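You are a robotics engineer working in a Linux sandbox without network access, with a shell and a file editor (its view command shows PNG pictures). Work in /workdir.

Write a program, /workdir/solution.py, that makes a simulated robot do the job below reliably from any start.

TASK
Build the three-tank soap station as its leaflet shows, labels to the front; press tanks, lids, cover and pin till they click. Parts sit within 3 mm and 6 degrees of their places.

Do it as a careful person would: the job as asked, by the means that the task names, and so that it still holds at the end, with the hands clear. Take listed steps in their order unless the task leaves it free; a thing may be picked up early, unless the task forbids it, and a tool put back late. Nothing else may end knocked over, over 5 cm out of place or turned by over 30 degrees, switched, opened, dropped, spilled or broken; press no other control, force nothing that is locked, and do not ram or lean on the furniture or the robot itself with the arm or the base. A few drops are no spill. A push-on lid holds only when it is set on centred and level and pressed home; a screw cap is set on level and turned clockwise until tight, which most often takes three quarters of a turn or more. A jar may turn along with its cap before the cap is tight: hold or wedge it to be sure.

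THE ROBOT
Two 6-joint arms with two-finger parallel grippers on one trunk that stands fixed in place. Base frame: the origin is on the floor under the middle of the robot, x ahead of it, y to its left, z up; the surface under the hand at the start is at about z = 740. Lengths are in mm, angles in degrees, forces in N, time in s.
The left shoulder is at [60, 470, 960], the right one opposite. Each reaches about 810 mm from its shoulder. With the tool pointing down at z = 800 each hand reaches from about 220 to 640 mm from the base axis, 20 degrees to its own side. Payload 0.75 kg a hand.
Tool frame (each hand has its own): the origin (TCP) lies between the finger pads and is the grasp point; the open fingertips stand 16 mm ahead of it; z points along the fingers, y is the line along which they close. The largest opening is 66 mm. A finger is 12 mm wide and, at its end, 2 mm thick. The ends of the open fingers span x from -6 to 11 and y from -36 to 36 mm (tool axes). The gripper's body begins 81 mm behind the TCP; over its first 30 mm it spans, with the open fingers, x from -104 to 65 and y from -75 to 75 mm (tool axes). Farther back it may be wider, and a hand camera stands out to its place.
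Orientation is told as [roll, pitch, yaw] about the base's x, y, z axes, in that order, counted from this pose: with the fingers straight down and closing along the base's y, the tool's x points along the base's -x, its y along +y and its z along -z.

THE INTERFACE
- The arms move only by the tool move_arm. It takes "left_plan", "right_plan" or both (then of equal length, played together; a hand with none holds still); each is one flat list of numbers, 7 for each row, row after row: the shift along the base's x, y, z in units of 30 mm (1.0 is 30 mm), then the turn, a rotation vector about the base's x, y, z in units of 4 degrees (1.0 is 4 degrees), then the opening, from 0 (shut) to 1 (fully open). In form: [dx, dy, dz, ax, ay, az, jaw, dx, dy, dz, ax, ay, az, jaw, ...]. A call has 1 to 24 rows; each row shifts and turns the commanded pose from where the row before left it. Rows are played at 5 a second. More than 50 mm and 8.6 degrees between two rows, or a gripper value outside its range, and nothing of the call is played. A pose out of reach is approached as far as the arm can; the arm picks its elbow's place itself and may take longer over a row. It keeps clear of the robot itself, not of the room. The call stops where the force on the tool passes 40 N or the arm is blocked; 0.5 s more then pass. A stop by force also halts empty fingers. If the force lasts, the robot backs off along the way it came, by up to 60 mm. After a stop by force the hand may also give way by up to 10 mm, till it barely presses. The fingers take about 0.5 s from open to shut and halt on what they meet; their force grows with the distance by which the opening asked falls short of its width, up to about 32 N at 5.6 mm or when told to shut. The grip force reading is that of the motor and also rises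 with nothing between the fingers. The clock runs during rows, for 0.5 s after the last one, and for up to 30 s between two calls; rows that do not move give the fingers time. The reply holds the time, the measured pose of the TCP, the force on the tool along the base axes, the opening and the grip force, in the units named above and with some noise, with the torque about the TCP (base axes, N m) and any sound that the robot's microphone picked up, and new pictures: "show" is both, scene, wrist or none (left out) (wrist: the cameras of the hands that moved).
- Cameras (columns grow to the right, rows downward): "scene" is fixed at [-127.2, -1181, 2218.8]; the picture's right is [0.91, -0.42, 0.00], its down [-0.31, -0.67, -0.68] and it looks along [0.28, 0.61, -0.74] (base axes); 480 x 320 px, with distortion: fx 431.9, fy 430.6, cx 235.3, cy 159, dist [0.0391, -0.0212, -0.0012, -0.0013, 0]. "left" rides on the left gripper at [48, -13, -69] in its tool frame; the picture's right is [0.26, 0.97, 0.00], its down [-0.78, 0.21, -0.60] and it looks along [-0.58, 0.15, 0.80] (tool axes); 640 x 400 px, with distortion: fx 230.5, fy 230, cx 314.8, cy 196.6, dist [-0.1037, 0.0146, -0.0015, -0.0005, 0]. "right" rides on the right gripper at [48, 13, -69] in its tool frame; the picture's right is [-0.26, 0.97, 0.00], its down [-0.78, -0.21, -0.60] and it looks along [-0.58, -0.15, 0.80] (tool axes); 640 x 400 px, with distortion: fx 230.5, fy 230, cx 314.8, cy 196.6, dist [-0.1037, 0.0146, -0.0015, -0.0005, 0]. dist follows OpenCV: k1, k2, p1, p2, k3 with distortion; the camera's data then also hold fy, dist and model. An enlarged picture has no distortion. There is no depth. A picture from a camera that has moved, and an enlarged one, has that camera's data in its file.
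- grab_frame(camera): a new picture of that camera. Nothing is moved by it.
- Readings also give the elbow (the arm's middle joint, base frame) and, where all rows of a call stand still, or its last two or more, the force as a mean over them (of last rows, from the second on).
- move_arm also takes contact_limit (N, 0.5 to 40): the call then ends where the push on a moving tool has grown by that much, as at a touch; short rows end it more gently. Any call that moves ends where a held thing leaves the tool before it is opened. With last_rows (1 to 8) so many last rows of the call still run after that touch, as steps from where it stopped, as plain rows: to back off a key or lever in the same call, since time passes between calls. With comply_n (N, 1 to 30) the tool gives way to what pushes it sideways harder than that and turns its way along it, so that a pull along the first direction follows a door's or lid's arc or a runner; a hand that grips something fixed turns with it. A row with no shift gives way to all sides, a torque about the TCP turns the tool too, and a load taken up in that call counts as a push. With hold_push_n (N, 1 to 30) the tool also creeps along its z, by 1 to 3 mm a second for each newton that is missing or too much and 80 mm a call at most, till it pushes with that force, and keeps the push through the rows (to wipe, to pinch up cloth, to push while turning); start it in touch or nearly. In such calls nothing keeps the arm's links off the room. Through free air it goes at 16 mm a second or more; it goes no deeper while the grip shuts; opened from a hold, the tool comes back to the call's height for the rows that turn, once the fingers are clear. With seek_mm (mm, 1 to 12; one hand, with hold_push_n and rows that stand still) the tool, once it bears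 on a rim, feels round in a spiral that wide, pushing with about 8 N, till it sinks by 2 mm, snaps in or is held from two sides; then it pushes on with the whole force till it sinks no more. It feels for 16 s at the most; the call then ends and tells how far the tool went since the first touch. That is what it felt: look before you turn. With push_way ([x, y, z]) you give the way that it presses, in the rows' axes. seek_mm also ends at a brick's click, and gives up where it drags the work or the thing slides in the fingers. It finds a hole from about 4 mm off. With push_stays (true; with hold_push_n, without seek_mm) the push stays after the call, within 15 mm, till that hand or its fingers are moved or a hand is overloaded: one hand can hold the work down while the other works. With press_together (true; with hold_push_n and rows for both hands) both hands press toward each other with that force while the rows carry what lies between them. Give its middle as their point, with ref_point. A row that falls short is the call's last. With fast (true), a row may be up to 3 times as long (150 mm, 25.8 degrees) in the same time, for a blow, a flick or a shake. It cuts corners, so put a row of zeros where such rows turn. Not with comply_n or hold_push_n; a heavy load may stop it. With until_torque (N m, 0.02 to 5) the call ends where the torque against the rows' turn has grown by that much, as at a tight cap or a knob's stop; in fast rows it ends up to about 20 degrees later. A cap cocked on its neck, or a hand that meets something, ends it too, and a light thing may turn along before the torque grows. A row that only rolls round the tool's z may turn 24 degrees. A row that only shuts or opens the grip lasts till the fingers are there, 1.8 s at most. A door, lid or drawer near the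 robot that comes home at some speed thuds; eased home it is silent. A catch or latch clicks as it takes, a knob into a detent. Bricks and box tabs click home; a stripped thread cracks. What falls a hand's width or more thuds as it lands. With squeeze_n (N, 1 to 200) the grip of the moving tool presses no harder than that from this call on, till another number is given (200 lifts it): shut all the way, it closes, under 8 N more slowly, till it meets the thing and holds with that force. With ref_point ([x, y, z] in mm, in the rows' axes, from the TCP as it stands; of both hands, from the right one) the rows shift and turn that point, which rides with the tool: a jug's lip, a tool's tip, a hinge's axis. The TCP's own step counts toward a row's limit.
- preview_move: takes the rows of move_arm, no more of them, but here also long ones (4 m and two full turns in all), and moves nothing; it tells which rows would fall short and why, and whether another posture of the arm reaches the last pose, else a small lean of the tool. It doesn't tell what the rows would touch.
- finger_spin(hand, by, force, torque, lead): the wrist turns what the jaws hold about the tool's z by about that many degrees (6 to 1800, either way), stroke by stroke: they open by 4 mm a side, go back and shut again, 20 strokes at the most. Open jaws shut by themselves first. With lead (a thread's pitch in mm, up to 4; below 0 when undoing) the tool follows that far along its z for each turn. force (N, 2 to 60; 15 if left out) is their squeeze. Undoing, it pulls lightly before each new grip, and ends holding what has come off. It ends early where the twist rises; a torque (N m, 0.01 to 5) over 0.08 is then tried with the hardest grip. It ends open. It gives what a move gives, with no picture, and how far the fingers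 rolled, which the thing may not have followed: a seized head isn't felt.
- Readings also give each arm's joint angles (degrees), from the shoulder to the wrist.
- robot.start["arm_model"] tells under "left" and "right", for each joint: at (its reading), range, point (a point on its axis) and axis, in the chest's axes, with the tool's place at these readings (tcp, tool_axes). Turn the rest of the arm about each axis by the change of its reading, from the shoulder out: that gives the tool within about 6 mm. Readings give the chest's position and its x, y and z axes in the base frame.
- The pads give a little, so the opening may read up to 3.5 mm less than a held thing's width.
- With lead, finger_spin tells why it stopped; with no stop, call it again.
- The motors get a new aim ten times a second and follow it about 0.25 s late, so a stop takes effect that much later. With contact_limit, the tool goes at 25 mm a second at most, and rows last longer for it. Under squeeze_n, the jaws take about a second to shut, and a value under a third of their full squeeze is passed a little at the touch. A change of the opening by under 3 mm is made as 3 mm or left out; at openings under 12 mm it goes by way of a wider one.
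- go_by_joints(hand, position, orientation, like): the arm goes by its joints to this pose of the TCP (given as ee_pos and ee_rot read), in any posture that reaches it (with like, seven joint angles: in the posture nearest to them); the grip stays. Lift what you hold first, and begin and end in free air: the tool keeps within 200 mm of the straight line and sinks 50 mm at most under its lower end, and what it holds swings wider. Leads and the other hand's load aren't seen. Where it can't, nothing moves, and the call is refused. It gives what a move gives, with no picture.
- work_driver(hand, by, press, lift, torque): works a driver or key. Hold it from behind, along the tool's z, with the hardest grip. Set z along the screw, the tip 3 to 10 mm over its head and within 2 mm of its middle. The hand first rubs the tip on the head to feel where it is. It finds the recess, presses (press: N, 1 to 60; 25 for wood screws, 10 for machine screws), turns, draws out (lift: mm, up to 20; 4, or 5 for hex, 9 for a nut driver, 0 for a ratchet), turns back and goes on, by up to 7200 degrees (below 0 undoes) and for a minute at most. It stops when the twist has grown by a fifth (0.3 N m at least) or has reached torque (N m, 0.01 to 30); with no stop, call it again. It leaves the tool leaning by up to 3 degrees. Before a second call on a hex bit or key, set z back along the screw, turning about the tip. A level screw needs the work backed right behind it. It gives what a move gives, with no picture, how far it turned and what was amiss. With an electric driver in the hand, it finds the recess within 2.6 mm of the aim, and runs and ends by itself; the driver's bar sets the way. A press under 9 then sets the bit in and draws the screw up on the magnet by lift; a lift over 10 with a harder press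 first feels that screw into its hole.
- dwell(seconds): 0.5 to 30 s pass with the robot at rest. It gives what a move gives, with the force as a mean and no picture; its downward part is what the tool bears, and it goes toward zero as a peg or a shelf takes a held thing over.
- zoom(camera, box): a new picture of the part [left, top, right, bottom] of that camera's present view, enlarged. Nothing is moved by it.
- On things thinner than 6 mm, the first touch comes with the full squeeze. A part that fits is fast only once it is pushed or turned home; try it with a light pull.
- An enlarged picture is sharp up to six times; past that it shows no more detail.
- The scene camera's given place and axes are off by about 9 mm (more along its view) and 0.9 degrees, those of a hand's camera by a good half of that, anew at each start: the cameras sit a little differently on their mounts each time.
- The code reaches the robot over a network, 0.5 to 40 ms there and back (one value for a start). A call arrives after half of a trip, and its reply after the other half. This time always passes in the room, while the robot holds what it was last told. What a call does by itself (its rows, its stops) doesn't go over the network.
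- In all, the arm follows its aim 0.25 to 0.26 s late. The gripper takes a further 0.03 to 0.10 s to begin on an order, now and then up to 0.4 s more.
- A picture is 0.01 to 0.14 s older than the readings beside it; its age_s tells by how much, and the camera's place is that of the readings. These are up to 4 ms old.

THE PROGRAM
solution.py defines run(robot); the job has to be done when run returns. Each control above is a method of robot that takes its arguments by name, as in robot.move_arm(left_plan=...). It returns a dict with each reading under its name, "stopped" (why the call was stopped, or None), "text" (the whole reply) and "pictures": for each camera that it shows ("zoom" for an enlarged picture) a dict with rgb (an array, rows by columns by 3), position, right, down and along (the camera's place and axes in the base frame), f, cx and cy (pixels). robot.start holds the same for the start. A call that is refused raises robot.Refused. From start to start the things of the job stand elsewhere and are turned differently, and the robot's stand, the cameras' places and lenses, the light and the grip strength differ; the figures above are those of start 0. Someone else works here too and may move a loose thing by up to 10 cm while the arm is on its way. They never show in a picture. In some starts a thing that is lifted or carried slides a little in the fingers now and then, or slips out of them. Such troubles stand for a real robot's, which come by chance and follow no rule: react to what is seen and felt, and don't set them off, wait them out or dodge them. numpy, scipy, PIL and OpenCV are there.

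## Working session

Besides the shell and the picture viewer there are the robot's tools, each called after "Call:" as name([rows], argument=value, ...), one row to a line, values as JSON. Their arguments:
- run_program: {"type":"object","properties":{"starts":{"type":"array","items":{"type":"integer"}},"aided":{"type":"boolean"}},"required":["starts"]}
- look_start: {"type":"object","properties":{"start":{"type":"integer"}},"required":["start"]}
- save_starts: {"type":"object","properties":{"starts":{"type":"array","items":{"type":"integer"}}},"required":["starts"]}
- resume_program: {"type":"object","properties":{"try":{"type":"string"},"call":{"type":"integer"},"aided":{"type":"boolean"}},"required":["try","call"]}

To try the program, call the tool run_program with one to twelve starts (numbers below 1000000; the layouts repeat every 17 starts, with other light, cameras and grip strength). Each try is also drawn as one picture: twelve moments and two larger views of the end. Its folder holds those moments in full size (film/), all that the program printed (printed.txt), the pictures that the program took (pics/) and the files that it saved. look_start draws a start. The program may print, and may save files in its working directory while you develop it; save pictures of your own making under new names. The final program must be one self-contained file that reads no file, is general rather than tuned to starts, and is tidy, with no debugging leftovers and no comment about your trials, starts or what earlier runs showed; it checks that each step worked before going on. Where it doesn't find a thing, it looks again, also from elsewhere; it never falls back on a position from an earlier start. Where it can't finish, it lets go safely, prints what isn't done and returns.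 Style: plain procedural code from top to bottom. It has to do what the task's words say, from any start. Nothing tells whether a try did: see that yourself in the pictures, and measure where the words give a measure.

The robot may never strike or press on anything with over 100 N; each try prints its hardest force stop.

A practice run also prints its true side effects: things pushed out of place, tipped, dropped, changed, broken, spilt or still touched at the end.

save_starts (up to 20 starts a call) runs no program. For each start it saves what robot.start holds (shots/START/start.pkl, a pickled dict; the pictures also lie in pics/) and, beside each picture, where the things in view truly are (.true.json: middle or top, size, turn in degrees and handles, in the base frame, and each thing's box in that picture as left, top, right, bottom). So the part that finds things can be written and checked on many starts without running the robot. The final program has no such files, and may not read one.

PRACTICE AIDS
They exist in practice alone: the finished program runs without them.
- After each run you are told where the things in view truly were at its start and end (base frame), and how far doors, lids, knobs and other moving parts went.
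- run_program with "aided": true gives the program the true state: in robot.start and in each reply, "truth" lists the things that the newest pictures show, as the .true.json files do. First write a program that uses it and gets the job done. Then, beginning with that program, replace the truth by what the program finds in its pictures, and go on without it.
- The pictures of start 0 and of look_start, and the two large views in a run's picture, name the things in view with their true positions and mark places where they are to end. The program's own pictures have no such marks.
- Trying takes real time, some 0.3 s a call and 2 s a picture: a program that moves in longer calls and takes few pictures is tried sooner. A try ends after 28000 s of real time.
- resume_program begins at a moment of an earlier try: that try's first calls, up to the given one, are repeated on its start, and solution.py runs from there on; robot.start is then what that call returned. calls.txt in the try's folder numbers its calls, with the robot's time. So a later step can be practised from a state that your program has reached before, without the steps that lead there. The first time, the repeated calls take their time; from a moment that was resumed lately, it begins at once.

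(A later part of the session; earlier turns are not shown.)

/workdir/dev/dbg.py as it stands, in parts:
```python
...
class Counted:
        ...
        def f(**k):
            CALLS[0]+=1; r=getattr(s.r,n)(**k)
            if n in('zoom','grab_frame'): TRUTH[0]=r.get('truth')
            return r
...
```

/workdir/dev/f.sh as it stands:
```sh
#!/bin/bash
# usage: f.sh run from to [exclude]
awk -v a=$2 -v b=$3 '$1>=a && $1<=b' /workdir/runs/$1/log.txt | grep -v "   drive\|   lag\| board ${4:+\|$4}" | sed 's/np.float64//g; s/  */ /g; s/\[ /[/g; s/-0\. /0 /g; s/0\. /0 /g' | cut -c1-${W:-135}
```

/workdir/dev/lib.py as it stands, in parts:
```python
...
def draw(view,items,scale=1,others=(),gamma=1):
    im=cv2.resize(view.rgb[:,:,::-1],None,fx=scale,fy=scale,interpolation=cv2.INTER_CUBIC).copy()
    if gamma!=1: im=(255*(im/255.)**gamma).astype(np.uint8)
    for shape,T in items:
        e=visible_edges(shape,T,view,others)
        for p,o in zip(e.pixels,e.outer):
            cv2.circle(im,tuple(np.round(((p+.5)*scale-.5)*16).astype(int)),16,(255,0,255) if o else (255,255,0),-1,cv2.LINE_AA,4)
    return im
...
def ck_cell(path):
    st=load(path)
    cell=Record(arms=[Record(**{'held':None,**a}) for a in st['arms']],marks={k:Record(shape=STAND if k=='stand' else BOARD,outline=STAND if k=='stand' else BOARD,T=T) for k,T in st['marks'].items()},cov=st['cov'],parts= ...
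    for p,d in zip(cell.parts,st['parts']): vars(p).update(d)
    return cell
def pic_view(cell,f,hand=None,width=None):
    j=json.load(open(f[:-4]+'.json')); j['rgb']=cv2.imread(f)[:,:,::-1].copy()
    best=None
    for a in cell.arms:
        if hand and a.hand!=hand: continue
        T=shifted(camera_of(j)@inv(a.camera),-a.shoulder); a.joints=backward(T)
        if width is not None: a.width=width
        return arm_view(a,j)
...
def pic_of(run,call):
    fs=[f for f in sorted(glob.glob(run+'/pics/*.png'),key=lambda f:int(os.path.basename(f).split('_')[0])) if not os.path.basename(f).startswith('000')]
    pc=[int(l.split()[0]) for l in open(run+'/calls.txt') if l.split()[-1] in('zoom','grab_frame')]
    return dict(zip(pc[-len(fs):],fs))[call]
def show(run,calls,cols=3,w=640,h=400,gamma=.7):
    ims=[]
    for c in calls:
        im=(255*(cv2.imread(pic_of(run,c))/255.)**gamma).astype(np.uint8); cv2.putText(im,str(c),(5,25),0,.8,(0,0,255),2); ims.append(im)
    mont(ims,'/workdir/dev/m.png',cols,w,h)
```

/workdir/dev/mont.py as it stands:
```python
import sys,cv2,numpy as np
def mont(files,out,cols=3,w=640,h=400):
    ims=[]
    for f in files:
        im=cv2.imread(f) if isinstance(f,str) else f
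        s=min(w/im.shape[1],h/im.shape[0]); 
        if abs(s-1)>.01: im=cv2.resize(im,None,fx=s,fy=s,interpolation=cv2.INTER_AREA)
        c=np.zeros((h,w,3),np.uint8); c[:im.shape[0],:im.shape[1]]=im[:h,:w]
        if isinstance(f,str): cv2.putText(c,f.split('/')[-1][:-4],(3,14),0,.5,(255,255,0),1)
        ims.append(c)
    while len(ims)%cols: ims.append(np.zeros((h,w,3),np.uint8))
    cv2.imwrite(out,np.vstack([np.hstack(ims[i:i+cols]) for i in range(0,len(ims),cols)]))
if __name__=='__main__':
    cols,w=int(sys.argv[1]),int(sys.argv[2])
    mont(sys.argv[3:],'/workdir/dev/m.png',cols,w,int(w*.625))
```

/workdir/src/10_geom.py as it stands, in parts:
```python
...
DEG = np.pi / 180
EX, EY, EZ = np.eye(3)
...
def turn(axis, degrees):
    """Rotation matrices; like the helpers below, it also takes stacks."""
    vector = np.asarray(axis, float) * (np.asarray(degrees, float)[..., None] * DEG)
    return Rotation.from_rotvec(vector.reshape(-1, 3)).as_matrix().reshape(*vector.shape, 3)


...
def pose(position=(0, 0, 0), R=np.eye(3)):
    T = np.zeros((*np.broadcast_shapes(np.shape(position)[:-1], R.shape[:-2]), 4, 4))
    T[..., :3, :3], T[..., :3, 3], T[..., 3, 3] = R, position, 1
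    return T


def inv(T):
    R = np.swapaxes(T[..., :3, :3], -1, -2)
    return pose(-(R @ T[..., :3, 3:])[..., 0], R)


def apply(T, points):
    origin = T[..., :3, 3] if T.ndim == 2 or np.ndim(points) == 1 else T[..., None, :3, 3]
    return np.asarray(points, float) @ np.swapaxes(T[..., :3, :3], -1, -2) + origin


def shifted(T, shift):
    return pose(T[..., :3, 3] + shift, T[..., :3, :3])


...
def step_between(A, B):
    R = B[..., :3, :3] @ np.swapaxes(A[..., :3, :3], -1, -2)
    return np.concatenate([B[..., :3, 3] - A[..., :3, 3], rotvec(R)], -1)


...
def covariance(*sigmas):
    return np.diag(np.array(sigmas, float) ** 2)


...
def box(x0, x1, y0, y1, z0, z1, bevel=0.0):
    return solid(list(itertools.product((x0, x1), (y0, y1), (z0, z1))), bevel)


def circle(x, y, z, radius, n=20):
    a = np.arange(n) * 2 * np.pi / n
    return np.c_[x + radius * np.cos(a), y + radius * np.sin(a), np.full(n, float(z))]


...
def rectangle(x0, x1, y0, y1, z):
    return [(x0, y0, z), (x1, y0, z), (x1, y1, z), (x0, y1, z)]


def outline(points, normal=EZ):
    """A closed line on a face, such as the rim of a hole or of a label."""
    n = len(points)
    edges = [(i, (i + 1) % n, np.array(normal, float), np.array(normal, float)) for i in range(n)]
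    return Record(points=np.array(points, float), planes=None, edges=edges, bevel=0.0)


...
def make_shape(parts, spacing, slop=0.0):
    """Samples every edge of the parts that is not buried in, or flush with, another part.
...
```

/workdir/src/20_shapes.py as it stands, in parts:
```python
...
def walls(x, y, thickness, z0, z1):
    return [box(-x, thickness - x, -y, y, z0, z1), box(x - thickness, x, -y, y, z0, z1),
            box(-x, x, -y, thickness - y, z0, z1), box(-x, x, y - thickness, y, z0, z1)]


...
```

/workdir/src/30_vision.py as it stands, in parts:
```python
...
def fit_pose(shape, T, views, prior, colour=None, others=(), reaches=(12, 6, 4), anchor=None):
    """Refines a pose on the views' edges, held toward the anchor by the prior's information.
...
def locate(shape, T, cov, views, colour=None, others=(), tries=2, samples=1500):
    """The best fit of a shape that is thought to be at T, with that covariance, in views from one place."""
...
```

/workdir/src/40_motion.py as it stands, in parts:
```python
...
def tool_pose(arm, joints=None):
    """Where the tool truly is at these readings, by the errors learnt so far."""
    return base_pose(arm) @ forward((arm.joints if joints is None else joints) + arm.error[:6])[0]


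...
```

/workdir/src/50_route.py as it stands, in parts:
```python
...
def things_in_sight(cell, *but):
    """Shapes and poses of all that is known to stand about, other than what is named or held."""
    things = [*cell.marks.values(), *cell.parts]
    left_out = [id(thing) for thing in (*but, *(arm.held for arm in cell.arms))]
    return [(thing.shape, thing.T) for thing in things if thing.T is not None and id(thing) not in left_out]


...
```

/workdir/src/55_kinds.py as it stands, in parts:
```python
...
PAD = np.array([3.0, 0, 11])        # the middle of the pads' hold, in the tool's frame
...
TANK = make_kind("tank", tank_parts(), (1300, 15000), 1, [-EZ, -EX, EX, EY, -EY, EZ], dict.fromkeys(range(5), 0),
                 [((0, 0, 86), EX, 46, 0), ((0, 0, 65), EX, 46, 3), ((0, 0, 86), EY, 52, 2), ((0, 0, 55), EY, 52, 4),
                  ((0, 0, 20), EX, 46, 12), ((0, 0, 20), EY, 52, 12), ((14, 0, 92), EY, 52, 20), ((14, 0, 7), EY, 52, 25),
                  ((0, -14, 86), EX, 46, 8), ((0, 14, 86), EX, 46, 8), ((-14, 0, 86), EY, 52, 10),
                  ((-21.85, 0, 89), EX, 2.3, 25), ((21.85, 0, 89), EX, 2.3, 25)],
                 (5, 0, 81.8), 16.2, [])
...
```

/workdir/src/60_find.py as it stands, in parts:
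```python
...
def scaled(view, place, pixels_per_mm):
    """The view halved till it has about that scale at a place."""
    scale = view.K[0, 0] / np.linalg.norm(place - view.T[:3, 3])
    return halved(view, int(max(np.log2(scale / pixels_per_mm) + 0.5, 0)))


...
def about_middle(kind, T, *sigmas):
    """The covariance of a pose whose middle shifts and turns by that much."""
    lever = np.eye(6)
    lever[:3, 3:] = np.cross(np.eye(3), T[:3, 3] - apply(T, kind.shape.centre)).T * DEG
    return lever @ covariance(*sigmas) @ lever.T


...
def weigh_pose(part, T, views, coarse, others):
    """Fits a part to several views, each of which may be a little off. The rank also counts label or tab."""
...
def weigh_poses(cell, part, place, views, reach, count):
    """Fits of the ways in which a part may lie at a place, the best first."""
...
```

```bash
cd /workdir; grep -n "inspect\|tank\|CHECK" runs/026_start24/log.txt | grep -v "   lag\|   drive" | sed 's/np.float64//g; s/  */ /g' | cut -c1-170 | head -100
```

```text
81:51 soap tank [457.8 112.8 756. ] 1664 0.06 -123 973 178
84:51 soap tank [ 517.7 -346.9 756. ] 3216 0.16 -35 822 173
86:51 soap tank [ 594.2 -430.2 756. ] 5808 0.34 147 964 179
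91:51 gel tank [ 378.6 -104.6 756. ] 2608 0.1 -96 992 177
94:51 gel tank [623.5 209.6 756. ] 2320 0.15 -12 677 95
97:51 gel tank [ 588.6 -332.4 756. ] 4896 0.36 199 1079 0
101:51 lotion tank [ 441.6 -334.8 756. ] 2896 0.11 -75 807 176
105:51 lotion tank [ 575.4 -245.1 756. ] 10400 0.53 235 679 90
125:51 CHECKPOINT drip pan
134:60 inspect drip pan 2 0.49 217 355 115 0
250:130 CHECKPOINT lotion pump
261:140 inspect lotion pump 2 0.63 170 170 -48 1
328:183 CHECKPOINT soap pump
337:191 inspect soap pump 2 0.64 164 164 -32 1
400:233 CHECKPOINT gel pump
409:240 inspect gel pump 2 0.66 174 174 -43 1
469:282 CHECKPOINT orange push plate
478:288 inspect orange push plate 2 0.5 126 126 44 2
544:331 CHECKPOINT green push plate
553:338 inspect green push plate 2 0.37 84 84 28 1
645:397 CHECKPOINT blue push plate
654:404 inspect blue push plate 2 0.47 121 121 30 1
748:464 CHECKPOINT lotion tank
757:472 inspect lotion tank 2 0.59 372 372 361 89
762:475 inspect lotion tank 3 0.63 616 616 606 90
767:478 inspect lotion tank 4 0.64 846 846 836 90
772:481 inspect lotion tank 5 0.68 1070 1070 1049 89
773:481 plan lotion tank [('right', (52.0), 180, 90), ('right', (52.0), 120, 0), ('right', (46.0), 150, 0)]
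780:486 take lotion tank 0.57 557 [ 1. -1. 0.5 -0.1 -0. -0.1]
781:486 truth lotion tank [-1.8 0. 0.4] tilt 90.1 90 yaw -0.6 off [-7. -3. 0.]
797:495 load lotion tank 0.51 557 [-1.1 1.3 -1. -0.2 0.3 -0.8] 0.51 [-1.1 1.6 -1.1 -0.7 0.5 -0.9] 
798:495 truth lotion tank [-1.7 0.5 0.5] tilt 89.9 90 yaw 0.0 off [-7. -3. 0.]
805:500 load lotion tank 0.5 557 [-1. 1.2 -0.9 -0.1 0.4 -0.8] 0.5 [-1. 1.5 -0.9 -0.4 0.6 -1. ] 
806:500 truth lotion tank [ 0. 0.6 -0.1] tilt 90.2 90 yaw -0.2 off [-6.4 -2.5 0. ]
815:506 plan lotion tank [('right', (52.0), 120, 0), ('right', (46.0), 150, 0)]
822:511 take lotion tank 0.57 557 [ 0.9 1.9 0.5 0. 0.1 -0.1]
823:511 truth lotion tank [-0.8 1.6 0.4] tilt 90.1 90 yaw -0.3 off [-6.3 -2.5 0. ]
833:517 load lotion tank 0.54 598 [ 0.1 0.7 -0.4 -0.1 0.1 -0.4] 0.54 [ 0.2 0.7 -0.5 -0.2 0.1 -0.4] 
834:517 truth lotion tank [-0. 1. 0.8] tilt 90.5 90 yaw -0.3 off [-6.3 -2.5 0. ]
841:521 load lotion tank 0.37 596 [ 0.5 0.4 -0. -0.2 0.4 -0.2] 0.36 [ 0.7 0.5 -0.1 -0.4 0.5 -0.2] 
842:521 truth lotion tank [-0.3 0.3 0.1] tilt 0.5 180 yaw -0.1 off [-6.5 -2.5 0. ]
855:529 plan lotion tank [('right', (46.0), 150, 0)]
862:536 take lotion tank 0.29 420 [-0.7 0.4 0.3 -0.4 -0.2 0.6]
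863:536 truth lotion tank [-0.4 -0.4 0.3] tilt 0.4 180 yaw -0.6 off [-6.5 -2.5 0. ]
873:542 load lotion tank 0.26 420 [ 2.4 1.1 1. -0.5 -0.2 -0.3] 0.25 [ 1.2 2.3 0.1 -1.1 -1.2 -0.8] 
874:542 truth lotion tank [-0.7 0.1 0.3] tilt 1.0 179 yaw -0.1 off [-6.5 -2.5 0. ]
880:547 load lotion tank 0.24 840 [ 2.3 1.9 0.9 -1. -0.3 -0.6] 0.21 [-1.4 -2.2 -1.4 1.7 -3.2 0. ] 
881:547 truth lotion tank [-0.6 0.2 0.5] tilt 0.5 180 yaw -0.0 off [-6.7 -2.6 0. ]
885:550 load lotion tank 0.25 840 [ 2.7 1.3 1.2 -0.6 -0.1 -0.3] 0.25 [ 2.6 1.9 1. -0.9 -0.2 -0.6] 
886:550 truth lotion tank [-0. -0.1 0. ] tilt 0.5 179 yaw -0.1 off [-6.7 -2.6 0. ]
921:580 seat lotion tank 0.34 1618 255 [ 1.3 -0.1 -0. 0.1 -0.2 -0.1] [-0.7 -0.1 0.5]
922:580 truth lotion tank [ 0.4 -0.3 0.3] tilt 0.2 180 yaw -0.2 off [-5.8 -2.8 0. ]
923:580 CHECKPOINT soap tank
932:586 inspect soap tank 2 0.45 440 530 444 0
933:586 plan soap tank [('right', (2.3), 150, 0)]
940:591 take soap tank 0.46 361 [-0.7 0. -1. -0. -0. 0.1]
941:591 truth soap tank [-2.8 0.3 -1. ] tilt 0.0 0 yaw -0.2 off [-5.8 -2.8 0. ]
951:597 load soap tank 0.43 291 [-0.4 0.2 -0.2 -0.1 -0.3 0.1] 0.43 [-0.5 0.2 -0.2 -0.2 -0.3 0.1] 
952:597 truth soap tank [-2.6 0.1 -0.4] tilt 0.1 0 yaw -0.5 off [-5.8 -2.8 0. ]
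958:602 load soap tank 0.44 582 [-0.2 0. -0.3 -0. -0.2 0.1] 0.44 [-0.2 0. -0.3 -0. -0.2 0.1] 
959:602 truth soap tank [-0.2 0. -0.9] tilt 0.3 0 yaw -0.0 off [-6.3 -2.8 0. ]
963:605 load soap tank 0.42 582 [-0.1 0.3 -0.3 -0.2 -0.1 -0. ] 0.39 [-0.1 -1.9 -0.5 1.1 -0.2 0.6] 
964:605 truth soap tank [ 0.6 0.4 -2. ] tilt 0.0 0 yaw 0.3 off [-6.3 -2.9 0. ]
990:624 seat soap tank 0.37 1544 305 [ 1.7 1.7 -1.4 0. -0. 4. ] [-1.8 -0.4 1.4]
991:624 truth soap tank [ 0. 1.2 -0.2] tilt 0.0 0 yaw 3.9 off [-5.7 -2.8 0. ]
992:624 CHECKPOINT gel tank
1001:630 inspect gel tank 2 0.44 425 515 428 0
1002:630 plan gel tank [('right', (46.0), 170, 0)]
1009:635 take gel tank 0.47 519 [-0.4 -3.8 -1.3 -1.6 0.1 0.3]
1010:635 truth gel tank [-2.5 -1.5 -1.4] tilt 1.6 0 yaw 0.2 off [-5.8 -3. 0. ]
1028:645 load gel tank 0.44 549 [ 2.3 1. -0.3 -0.6 1.4 0.2] 0.26 [-12.3 1.2 0.6 -0.7 -6.5 0.7] 
1029:645 truth gel tank [-2.9 -0.5 -0.7] tilt 0.5 1 yaw -0.3 off [-5.8 -3. 0. ]
1035:650 load gel tank 0.38 1098 [-11.7 0.8 0.2 -0.5 -6.4 0.4] 0.39 [-12.2 0.8 0.9 -0.5 -6.4 1. ] SLID
1036:650 truth gel tank [-0.3 -8.1 -5.2] tilt 7.8 0 yaw -0.7 off [-6.3 -3. 0. ]
1068:669 load gel tank 0.31 1098 [-0.1 -0.3 0.1 0.3 -0. -0.1] 0.31 [-0.1 -0.4 0.1 0.3 -0. -0.2] 
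1069:669 truth gel tank [ 0.3 -7.7 -6.8] tilt 0.3 8 yaw -1.0 off [-6.7 -3.1 0. ]
1074:672 load gel tank 0.31 1100 [-0.2 -0.3 -0.1 0.3 -0.1 -0. ] 0.32 [ 0.8 -0.3 -3.3 0.2 -0. -0.2] 
1075:672 truth gel tank [-0.4 -7.5 -6.4] tilt 0.3 8 yaw -0.4 off [-6.6 -3. 0. ]
1119:707 seat gel tank 0.35 1526 261 [-0.7 7.1 15. -0.2 0.3 0.5] [ 0.9 0.2 -0.7]
1120:707 truth gel tank [ 1.6 0.5 -1.9] tilt 0.4 0 yaw -0.4 off [-5.8 -2.8 0. ]
1126:711 seat gel tank 0.42 1494 358 [-0.1 6.6 15. 0. 0.2 -0.8] [ 1. -0.2 -0.5]
1127:711 truth gel tank [ 2.1 -0.6 -1.7] tilt 0.2 0 yaw -1.6 off [-5.7 -2.7 0. ]
1133:715 seat gel tank 0.35 1342 241 [-0.8 7.2 15.7 -0.2 0.2 0.8] [ 0.6 0.6 -0.7]
1134:715 truth gel tank [ 1. 1. -1.3] tilt 0.3 0 yaw -0.3 off [-5.8 -2.6 0. ]
1135:715 TROUBLE the gel tank does not sit in its place
1136:715 CHECKPOINT gel tank
1145:721 inspect gel tank 2 0.41 324 414 22 0
1146:721 plan gel tank [('right', (46.0), 160, 0)]
1153:726 take gel tank 0.53 328 [-0.3 0.5 -0.7 0.2 -0. -0.1]
1154:726 truth gel tank [-0.3 1.1 -0.8] tilt 0.2 0 yaw -0.2 off [-6. -2.3 0. ]
1166:733 load gel tank 0.53 428 [ 0.8 -0.4 -0.1 0.3 0.1 -0.1] 0.53 [ 0.7 -0.7 -0.1 0.5 0.1 -0.2] 
1167:733 truth gel tank [-0.3 1.4 -0.3] tilt 0.8 1 yaw -0.1 off [-6. -2.3 0. ]
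1173:737 load gel tank 0.38 1106 [ 1.3 -0.6 -0.2 0.4 0.5 -0.4] 0.38 [ 1.3 -0.7 -0.2 0.4 0.5 -0.5] 
1174:737 truth gel tank [-0.3 1.3 -0.7] tilt 0.3 0 yaw 0.1 off [-6.2 -2.2 0. ]
1178:740 load gel tank 0.42 608 [ 0.4 -0.2 0.1 0.2 -0.1 -0.1] 0.4 [ 0.7 -0.1 -0.1 0.1 0.1 0. ] 
1179:740 truth gel tank [ 0.3 0.7 -0.4] tilt 0.4 0 yaw -0.4 off [-6.2 -2.2 0. ]
1205:760 seat gel tank 0.34 1618 258 [ 0.5 0.1 0.2 0. -0.3 0.1] [-0.1 -0. 0.1]
1206:760 truth gel tank [0.1 0.1 0.1] tilt 0.3 0 yaw -0.1 off [-5.7 -2. 0. ]
1207:760 CHECKPOINT lotion lid
1216:767 inspect lotion lid 2 0.5 155 155 47 1
```

View /workdir/runs/026_start24/film.png

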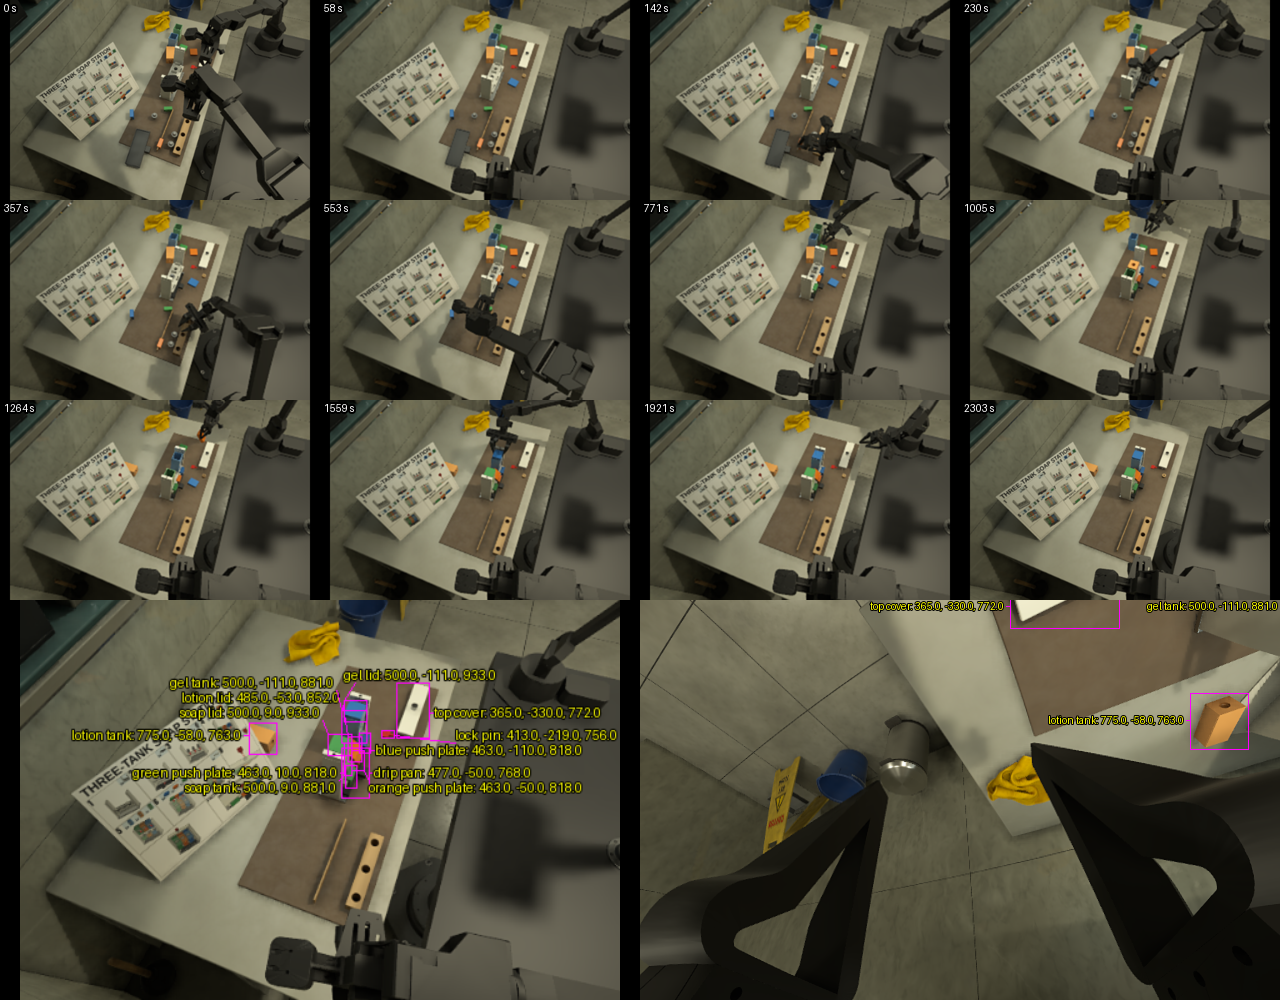

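```bash
cd /workdir; export OMP_NUM_THREADS=1 OPENBLAS_NUM_THREADS=1; sed -n 460,490p runs/026_start24/calls.txt | tr '\n' ';'; python3 -c "
exec(open('dev/lib.py').read())
R='runs/026_start24'
pc=[int(l.split()[0]) for l in open(R+'/calls.txt') if l.split()[-1] in('zoom','grab_frame')]
c=[x for x in pc if 464<x<=486]; print(c)
show(R,c[:6],3,640,400,.8)
"
```

```text
460 754.1 s move_arm;461 755.8 s move_arm;462 756.9 s move_arm;463 757.0 s grab_frame;464 757.0 s zoom;465 763.2 s move_arm;466 763.9 s move_arm;467 765.3 s move_arm;468 765.3 s zoom;469 770.8 s move_arm;470 771.9 s move_arm;471 773.6 s move_arm;472 773.6 s zoom;473 779.8 s move_arm;474 780.9 s move_arm;475 780.9 s zoom;476 784.3 s move_arm;477 785.6 s move_arm;478 785.6 s zoom;479 788.8 s move_arm;480 789.9 s move_arm;481 789.9 s zoom;482 795.8 s move_arm;483 798.4 s move_arm;484 799.7 s move_arm;485 799.7 s grab_frame;486 799.9 s zoom;487 801.2 s move_arm;488 802.5 s move_arm;489 803.3 s move_arm;490 804.0 s move_arm;[468, 472, 475, 478, 481, 485, 486]
```

View /workdir/dev/m.png

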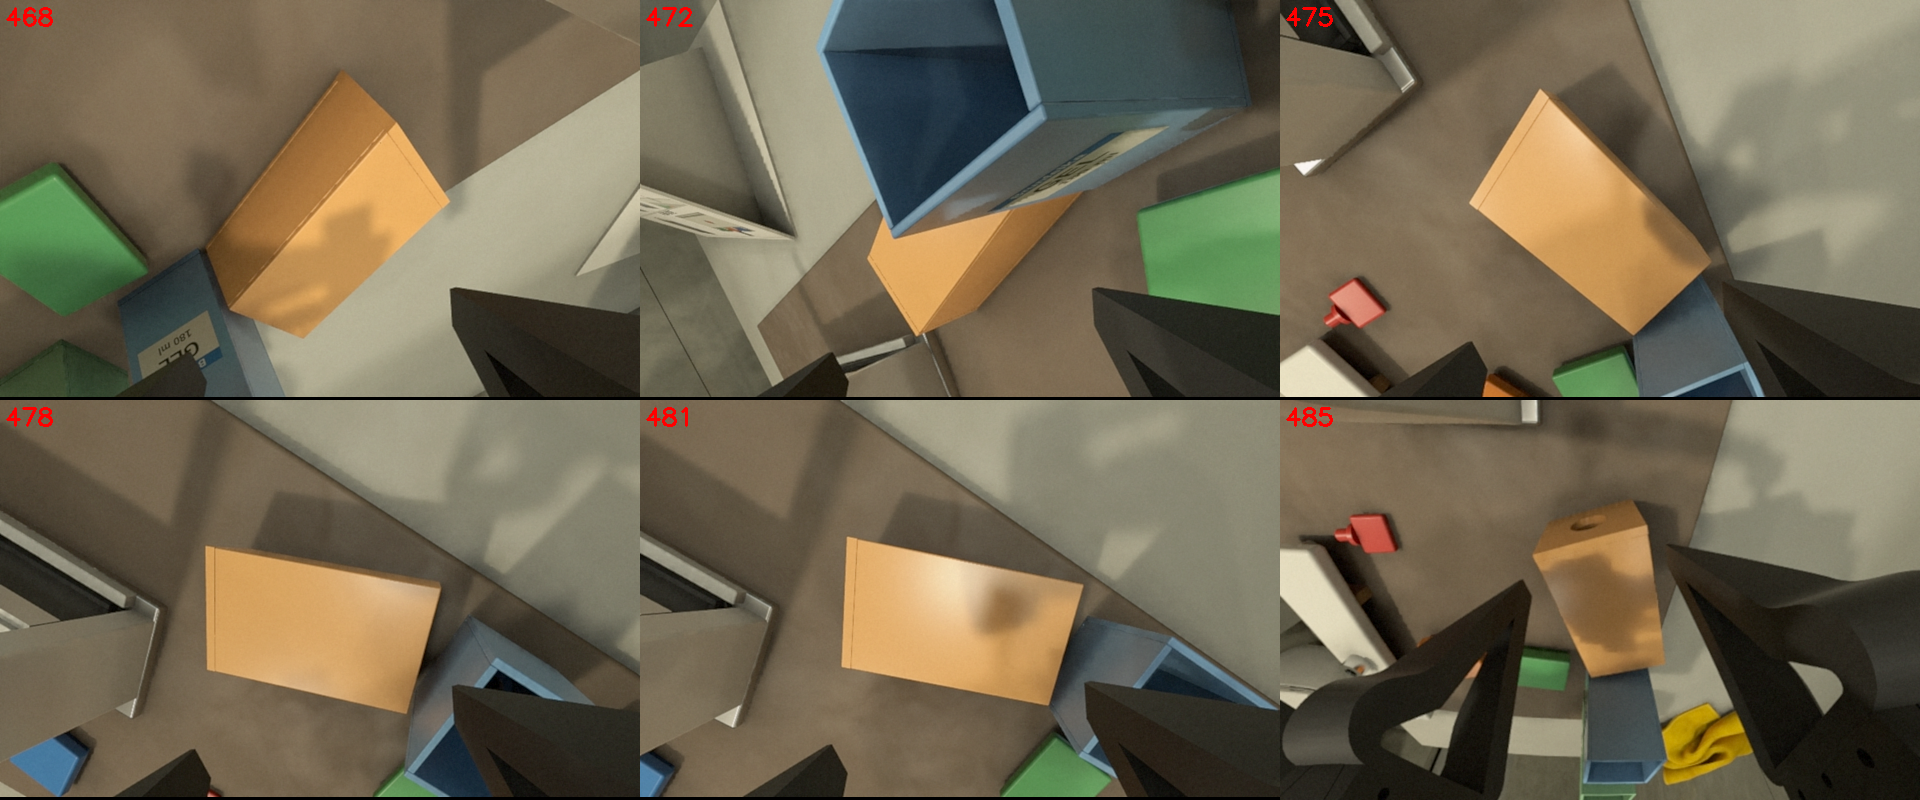

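```bash
cd /workdir; export OMP_NUM_THREADS=1 OPENBLAS_NUM_THREADS=1; cp -r src src_bak_026; cat > dev/t_x.py <<'E'
exec(open('/workdir/dev/lib.py').read())
R='runs/026_start24'
cell=ck_cell(R+'/ck_0464.pkl'); part=[p for p in cell.parts if p.name=='lotion tank'][0]
views=[pic_view(cell,pic_of(R,c),'right',66) for c in (468,472,475,478,481,485)]
def tp(seam):
    label = [(-23, y, z) for y, z in ((-20, 41), (20, 41), (20, 69), (-20, 69))]
    p=[box(-23, 23, -26, 26, 0, 4), *walls(23, 26, 2.3, 4, 98), outline(label, -EX),
            outline(circle(0, 0, 0, 8.2), -EZ), outline(circle(0, 0, 4, 8.2))]
    if seam:
        r=rectangle(-23,23,-26,26,4)
        for k,n in enumerate((-EY,EX,EY,-EX)):
            o=outline([r[k],r[(k+1)%4]],n); o.edges=o.edges[:1]; p.append(o)
    return p
place=apply(part.T,part.shape.centre)
T0=weigh_poses(cell,part,place,views[:5],10,8)[0].T
C=pose(TANK.shape.centre)
for seam in (0,1):
    TANK.shape=part.shape=make_shape(tp(seam),1.5,.8)
    others=things_in_sight(cell,part)
    for vs in ([0],[1],[2],[3],[4],[5],[0,1,2,3,4]):
        v=[views[i] for i in vs]; coarse=[scaled(x,place,1.0) for x in v]
        print(seam,vs,[(round(f.worth),round(f.rank)) for f in (weigh_pose(part,T0@C@pose(R=turn(a,180))@inv(C),v,coarse,others) for a in (0*EX,EX,EY,EZ))])
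E
python3 dev/t_x.py; grep -h "HEARD\|CHECKPOINT.*\(tank\|lotion lid\)" runs/02[56]_start*/log.txt | awk '/CHECKPOINT/{printf "\n%s %s %s:",$1,$3,$4; t=($4=="tank")} /HEARD/{if(t) printf " %s", $0}' | cut -c1-200 | grep tank
```

```text
0 [0] [(203, 203), (197, 197), (186, 126), (192, 132)]
0 [1] [(193, 193), (187, 187), (179, 157), (184, 159)]
0 [2] [(246, 246), (249, 249), (237, 177), (234, 174)]
0 [3] [(162, 162), (160, 160), (148, 88), (150, 90)]
0 [4] [(210, 210), (211, 211), (200, 179), (200, 179)]
0 [5] [(200, 200), (206, 206), (196, 136), (190, 132)]
0 [0, 1, 2, 3, 4] [(1071, 1071), (1060, 1060), (1007, 783), (1013, 789)]
1 [0] [(197, 197), (194, 194), (183, 123), (186, 126)]
1 [1] [(189, 189), (184, 184), (177, 155), (180, 155)]
1 [2] [(240, 240), (251, 251), (238, 178), (228, 168)]
1 [3] [(158, 158), (153, 153), (139, 79), (146, 86)]
1 [4] [(206, 206), (211, 211), (200, 179), (196, 175)]
1 [5] [(196, 196), (202, 202), (192, 132), (186, 128)]
1 [0, 1, 2, 3, 4] [(1036, 1036), (1056, 1056), (1000, 776), (983, 760)]
500 lotion tank: 538 HEARD ['heard: snap'] None
547 soap tank:
557 gel tank:
620 soap tank: 655 HEARD ['heard: snap'] None
429 lotion tank:
447 soap tank: 485 HEARD ['heard: snap'] None
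495 gel tank:
651 lotion tank:
666 gel tank: 779 HEARD ['stops so far: 1, the hardest at 44 N', 'stopped in row 3 (right hand): the force on the tool passed its limit at 44 N (the readings are from after the stop); the commanded po
802 lotion tank: 829 HEARD ['stops so far: 2, the hardest at 44 N', 'stopped in row 5 (right hand): the held thing left the tool; the commanded pose is now the measured one'] stopped in row 5 (right h
830 gel tank: 880 HEARD ['heard: snap', 'stops so far: 2, the hardest at 44 N'] None
890 lotion tank: 983 HEARD ['heard: snap', 'stops so far: 2, the hardest at 44 N'] None
593 lotion tank:
603 soap tank:
615 gel tank:
683 lotion tank: 747 HEARD ['heard: snap'] None
756 soap tank: 784 HEARD ['heard: snap'] None
545 lotion tank: 583 HEARD ['heard: snap'] None
592 soap tank: 665 HEARD ['heard: snap'] None
674 gel tank:
465 lotion tank: 503 HEARD ['heard: snap'] None
512 soap tank: 579 HEARD ['heard: snap'] None
588 gel tank: 629 HEARD ['heard: snap'] None
442 lotion tank: 479 HEARD ['heard: snap'] None
488 soap tank:
502 gel tank:
571 soap tank: 638 HEARD ['heard: snap'] None 641 HEARD ['heard: pop'] None 642 HEARD ['heard: snap'] None
647 gel tank: 688 HEARD ['heard: snap'] None
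464 lotion tank: 567 HEARD ['heard: snap'] None
576 soap tank: 643 HEARD ['heard: snap'] None
652 gel tank:
464 lotion tank:
580 soap tank: 615 HEARD ['heard: snap'] None
624 gel tank: 670 HEARD ['heard: thud'] None
715 gel tank: 750 HEARD ['heard: snap'] None
409 lotion tank: 451 HEARD ['heard: snap'] None
460 soap tank:
470 gel tank: 519 HEARD ['heard: snap'] None
528 soap tank:
532 soap tank: 572 HEARD ['heard: snap'] None
527 lotion tank: 597 HEARD ['heard: snap'] None
606 soap tank:
612 gel tank: 653 HEARD ['heard: snap'] None
662 soap tank:
662 soap tank:
668 soap tank:
675 soap tank:
682 soap tank:
689 soap tank:
```

```bash
cd /workdir; export OMP_NUM_THREADS=1 OPENBLAS_NUM_THREADS=1; dev/f.sh 026_start24 635 676 | cut -c1-150; python3 -c "
exec(open('dev/lib.py').read())
R='runs/026_start24'
show(R,[635,645,649,650,653,654],3,640,400,.8)
"
```

```text
635 take gel tank 0.47 519 [-0.4 -3.8 -1.3 -1.6 0.1 0.3]
635 truth gel tank [-2.5 -1.5 -1.4] tilt 1.6 0 yaw 0.2 off [-5.8 -3. 0 ]
641 at grip [-0.8 0.1 0.5 0 0 0.3]
642 width 45.1 46.0
643 push 1.0 [0.8 0 -1.2 0 0 -0.2] [-2.2 0.3 -4.1] 45.1
645 load gel tank 0.44 549 [2.3 1. -0.3 -0.6 1.4 0.2] 0.26 [-12.3 1.2 0.6 -0.7 -6.5 0.7] 
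645 truth gel tank [-2.9 -0.5 -0.7] tilt 0.5 1 yaw -0.3 off [-5.8 -3. 0 ]
650 stand right 0.38 986 [-1.3 -0.1 -0.2 0.1 0.1 -0.1] [0.7 0.7 0.6 0.1 0.1 0.1]
650 load gel tank 0.38 1098 [-11.7 0.8 0.2 -0.5 -6.4 0.4] 0.39 [-12.2 0.8 0.9 -0.5 -6.4 1. ] SLID
650 truth gel tank [-0.3 -8.1 -5.2] tilt 7.8 0 yaw -0.7 off [-6.3 -3. 0 ]
654 stand right 0.15 455 [0.4 -0.8 -0.3 0 0 0.1] [0.5 0.5 0.5 0.1 0.1 0.1]
661 find stand 0.33 0.33 1782 [-0.2 0 -0.2 0 0 0 ]
664 find stand 0.36 0.36 1720 [-0.3 0 -0.3 0 0.1 0.1]
664 stand left 0.4 1449 [0.2 0.1 -0.2 0 0 0 ] [2.1 2.1 0.5 0.1 0.1 0.7]
669 stand right 0.31 1207 [-0.8 0 -0.1 0 0 0 ] [0.8 0.8 0.6 0.1 0.1 0.2]
669 load gel tank 0.31 1098 [-0.1 -0.3 0.1 0.3 0 -0.1] 0.31 [-0.1 -0.4 0.1 0.3 0 -0.2] 
669 truth gel tank [0.3 -7.7 -6.8] tilt 0.3 8 yaw -1.0 off [-6.7 -3.1 0 ]
670 HEARD ['heard: thud'] None
672 stand right 0.23 672 [0.4 0 -0.4 -0.1 0 -0.1] [0.5 0.5 0.6 0.1 0.1 0.1]
672 load gel tank 0.31 1100 [-0.2 -0.3 -0.1 0.3 -0.1 0 ] 0.32 [0.8 -0.3 -3.3 0.2 0 -0.2] 
672 truth gel tank [-0.4 -7.5 -6.4] tilt 0.3 8 yaw -0.4 off [-6.6 -3. 0 ]
676 above [-0.8 1. -2.5 0.3 0.2 -0.1]
```

View /workdir/dev/m.png

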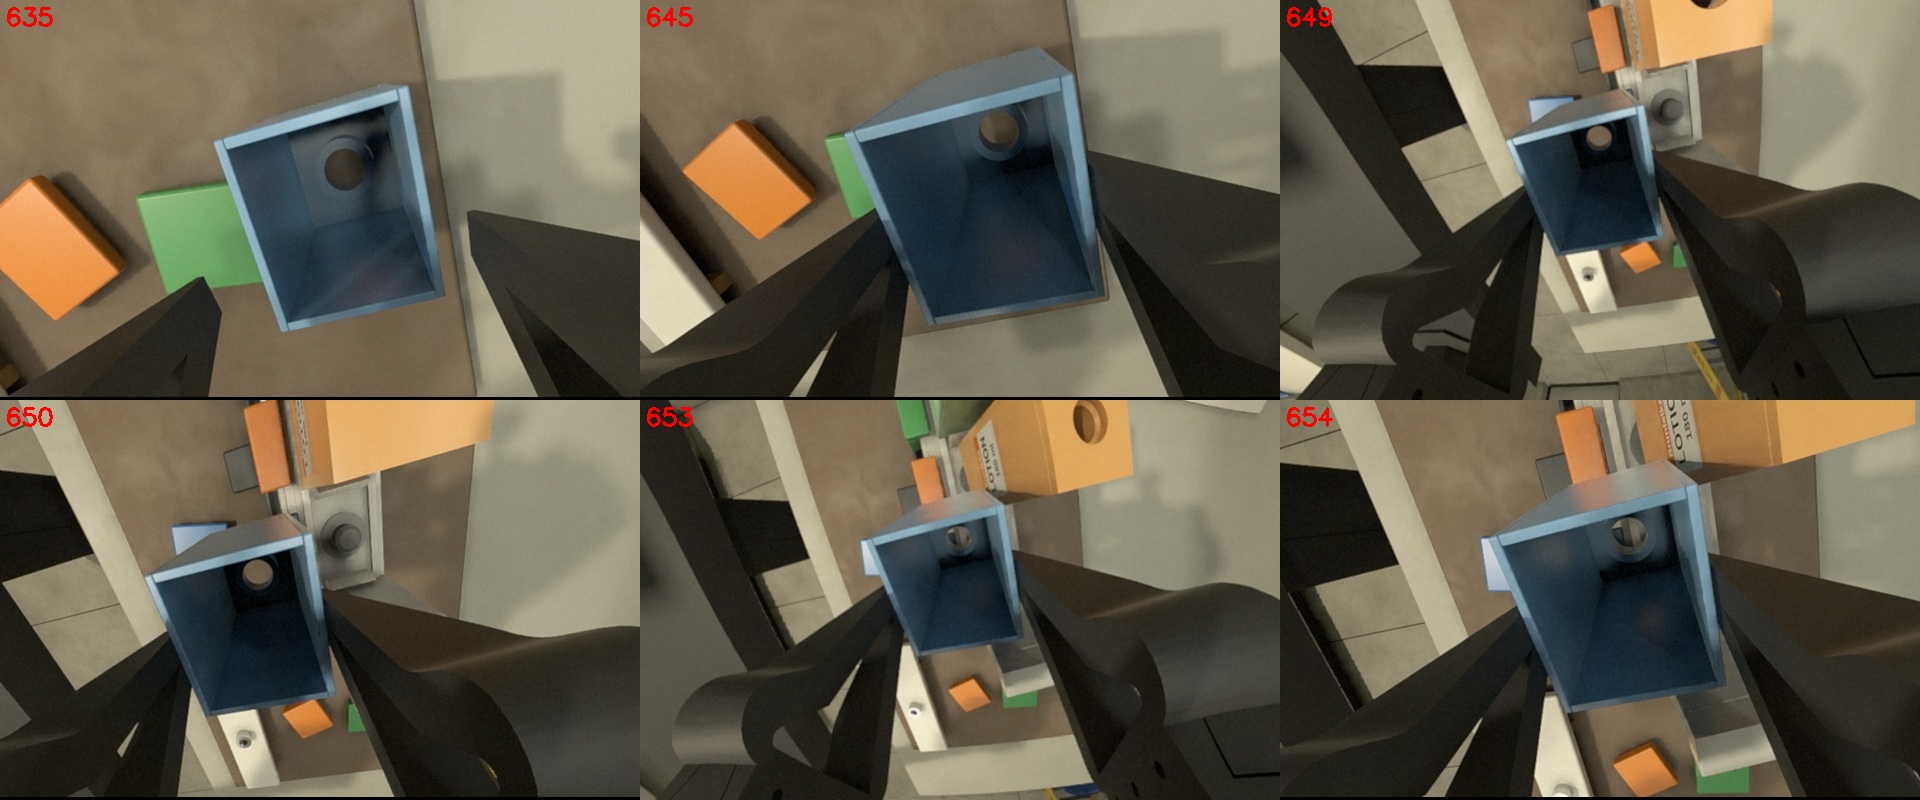

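```bash
cd /workdir; export OMP_NUM_THREADS=1 OPENBLAS_NUM_THREADS=1; cat > dev/t_x.py <<'E'
exec(open('/workdir/dev/lib.py').read())
R='runs/026_start24'
cell=ck_cell(R+'/ck_0624.pkl'); part=[p for p in cell.parts if p.name=='gel tank'][0]; arm=cell.arms[1]
v0=pic_view(cell,pic_of(R,635),'right',56)
f0=locate(part.shape,part.T,about_middle(TANK,part.T,5,5,3,2,2,4),[v0],'blue',(),5)
print(f0.score)
v1=pic_view(cell,pic_of(R,645),'right',45.1)
T=shifted(f0.T,28*EZ)
f1=locate(part.shape,T,about_middle(TANK,T,3,3,3,2,2,2),[v1],'blue',(),5,4000); print(f1.score,step_between(T,f1.T))
ih=inv(tool_pose(arm))@f1.T
ims=[draw(v0,[(part.shape,f0.T)]),draw(v1,[(part.shape,f1.T)])]
vs=[pic_view(cell,pic_of(R,c),'right',45.1) for c in (649,650)]
tool=tool_pose(arm); T=tool@ih
spread = np.kron(np.eye(2), tool[:3, :3])
spread[:3, 3:] = np.cross(tool[:3, :3].T, T[:3, 3] - apply(tool, PAD)).T * DEG
doubts = [spread @ covariance(*doubt) @ spread.T for doubt in ((1.3, 0.5, 1.3, 0.8, 1.3, 0.8), (6, 1.2, 6, 3, 14, 3))]
arm.held=part; others=things_in_sight(cell)
for d in doubts:
    f=locate(part.shape,T,d,vs,'blue',others,3); print(f.score,f.worth,step_between(ih,inv(tool)@f.T))
g=fit_pose(part.shape,T,vs,np.linalg.inv(doubts[0]),'blue',others,(4,)); print(g.score,g.worth,step_between(ih,inv(tool)@g.T))
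g=locate(part.shape,T,doubts[0],vs,'blue',others,0); print(g.score,g.worth,step_between(ih,inv(tool)@g.T))
ims+=[draw(vs[1],[(part.shape,f.T)]),draw(vs[1],[(part.shape,T)])]
mont(ims,'dev/m.png',2,960,600)
E
sed -i 's/g=locate(part.shape,T,doubts\[0\],vs,.blue.,others,0).*//' dev/t_x.py; python3 dev/t_x.py
```

```text
0.4356531089632584
0.44187393075716835 [-1.05  0.81  0.    0.45 -0.45 -0.44]
0.29323440392077943 118.93137550501581 [-0.14 -0.16  0.23  0.04 -0.06  0.15]
0.38587321660098733 226.40879182788407 [-14.65  -0.45   1.26   0.35  -7.87   0.68]
0.2902743459826429 115.68123188894191 [-0.14 -0.16  0.24  0.04 -0.06  0.15]
```

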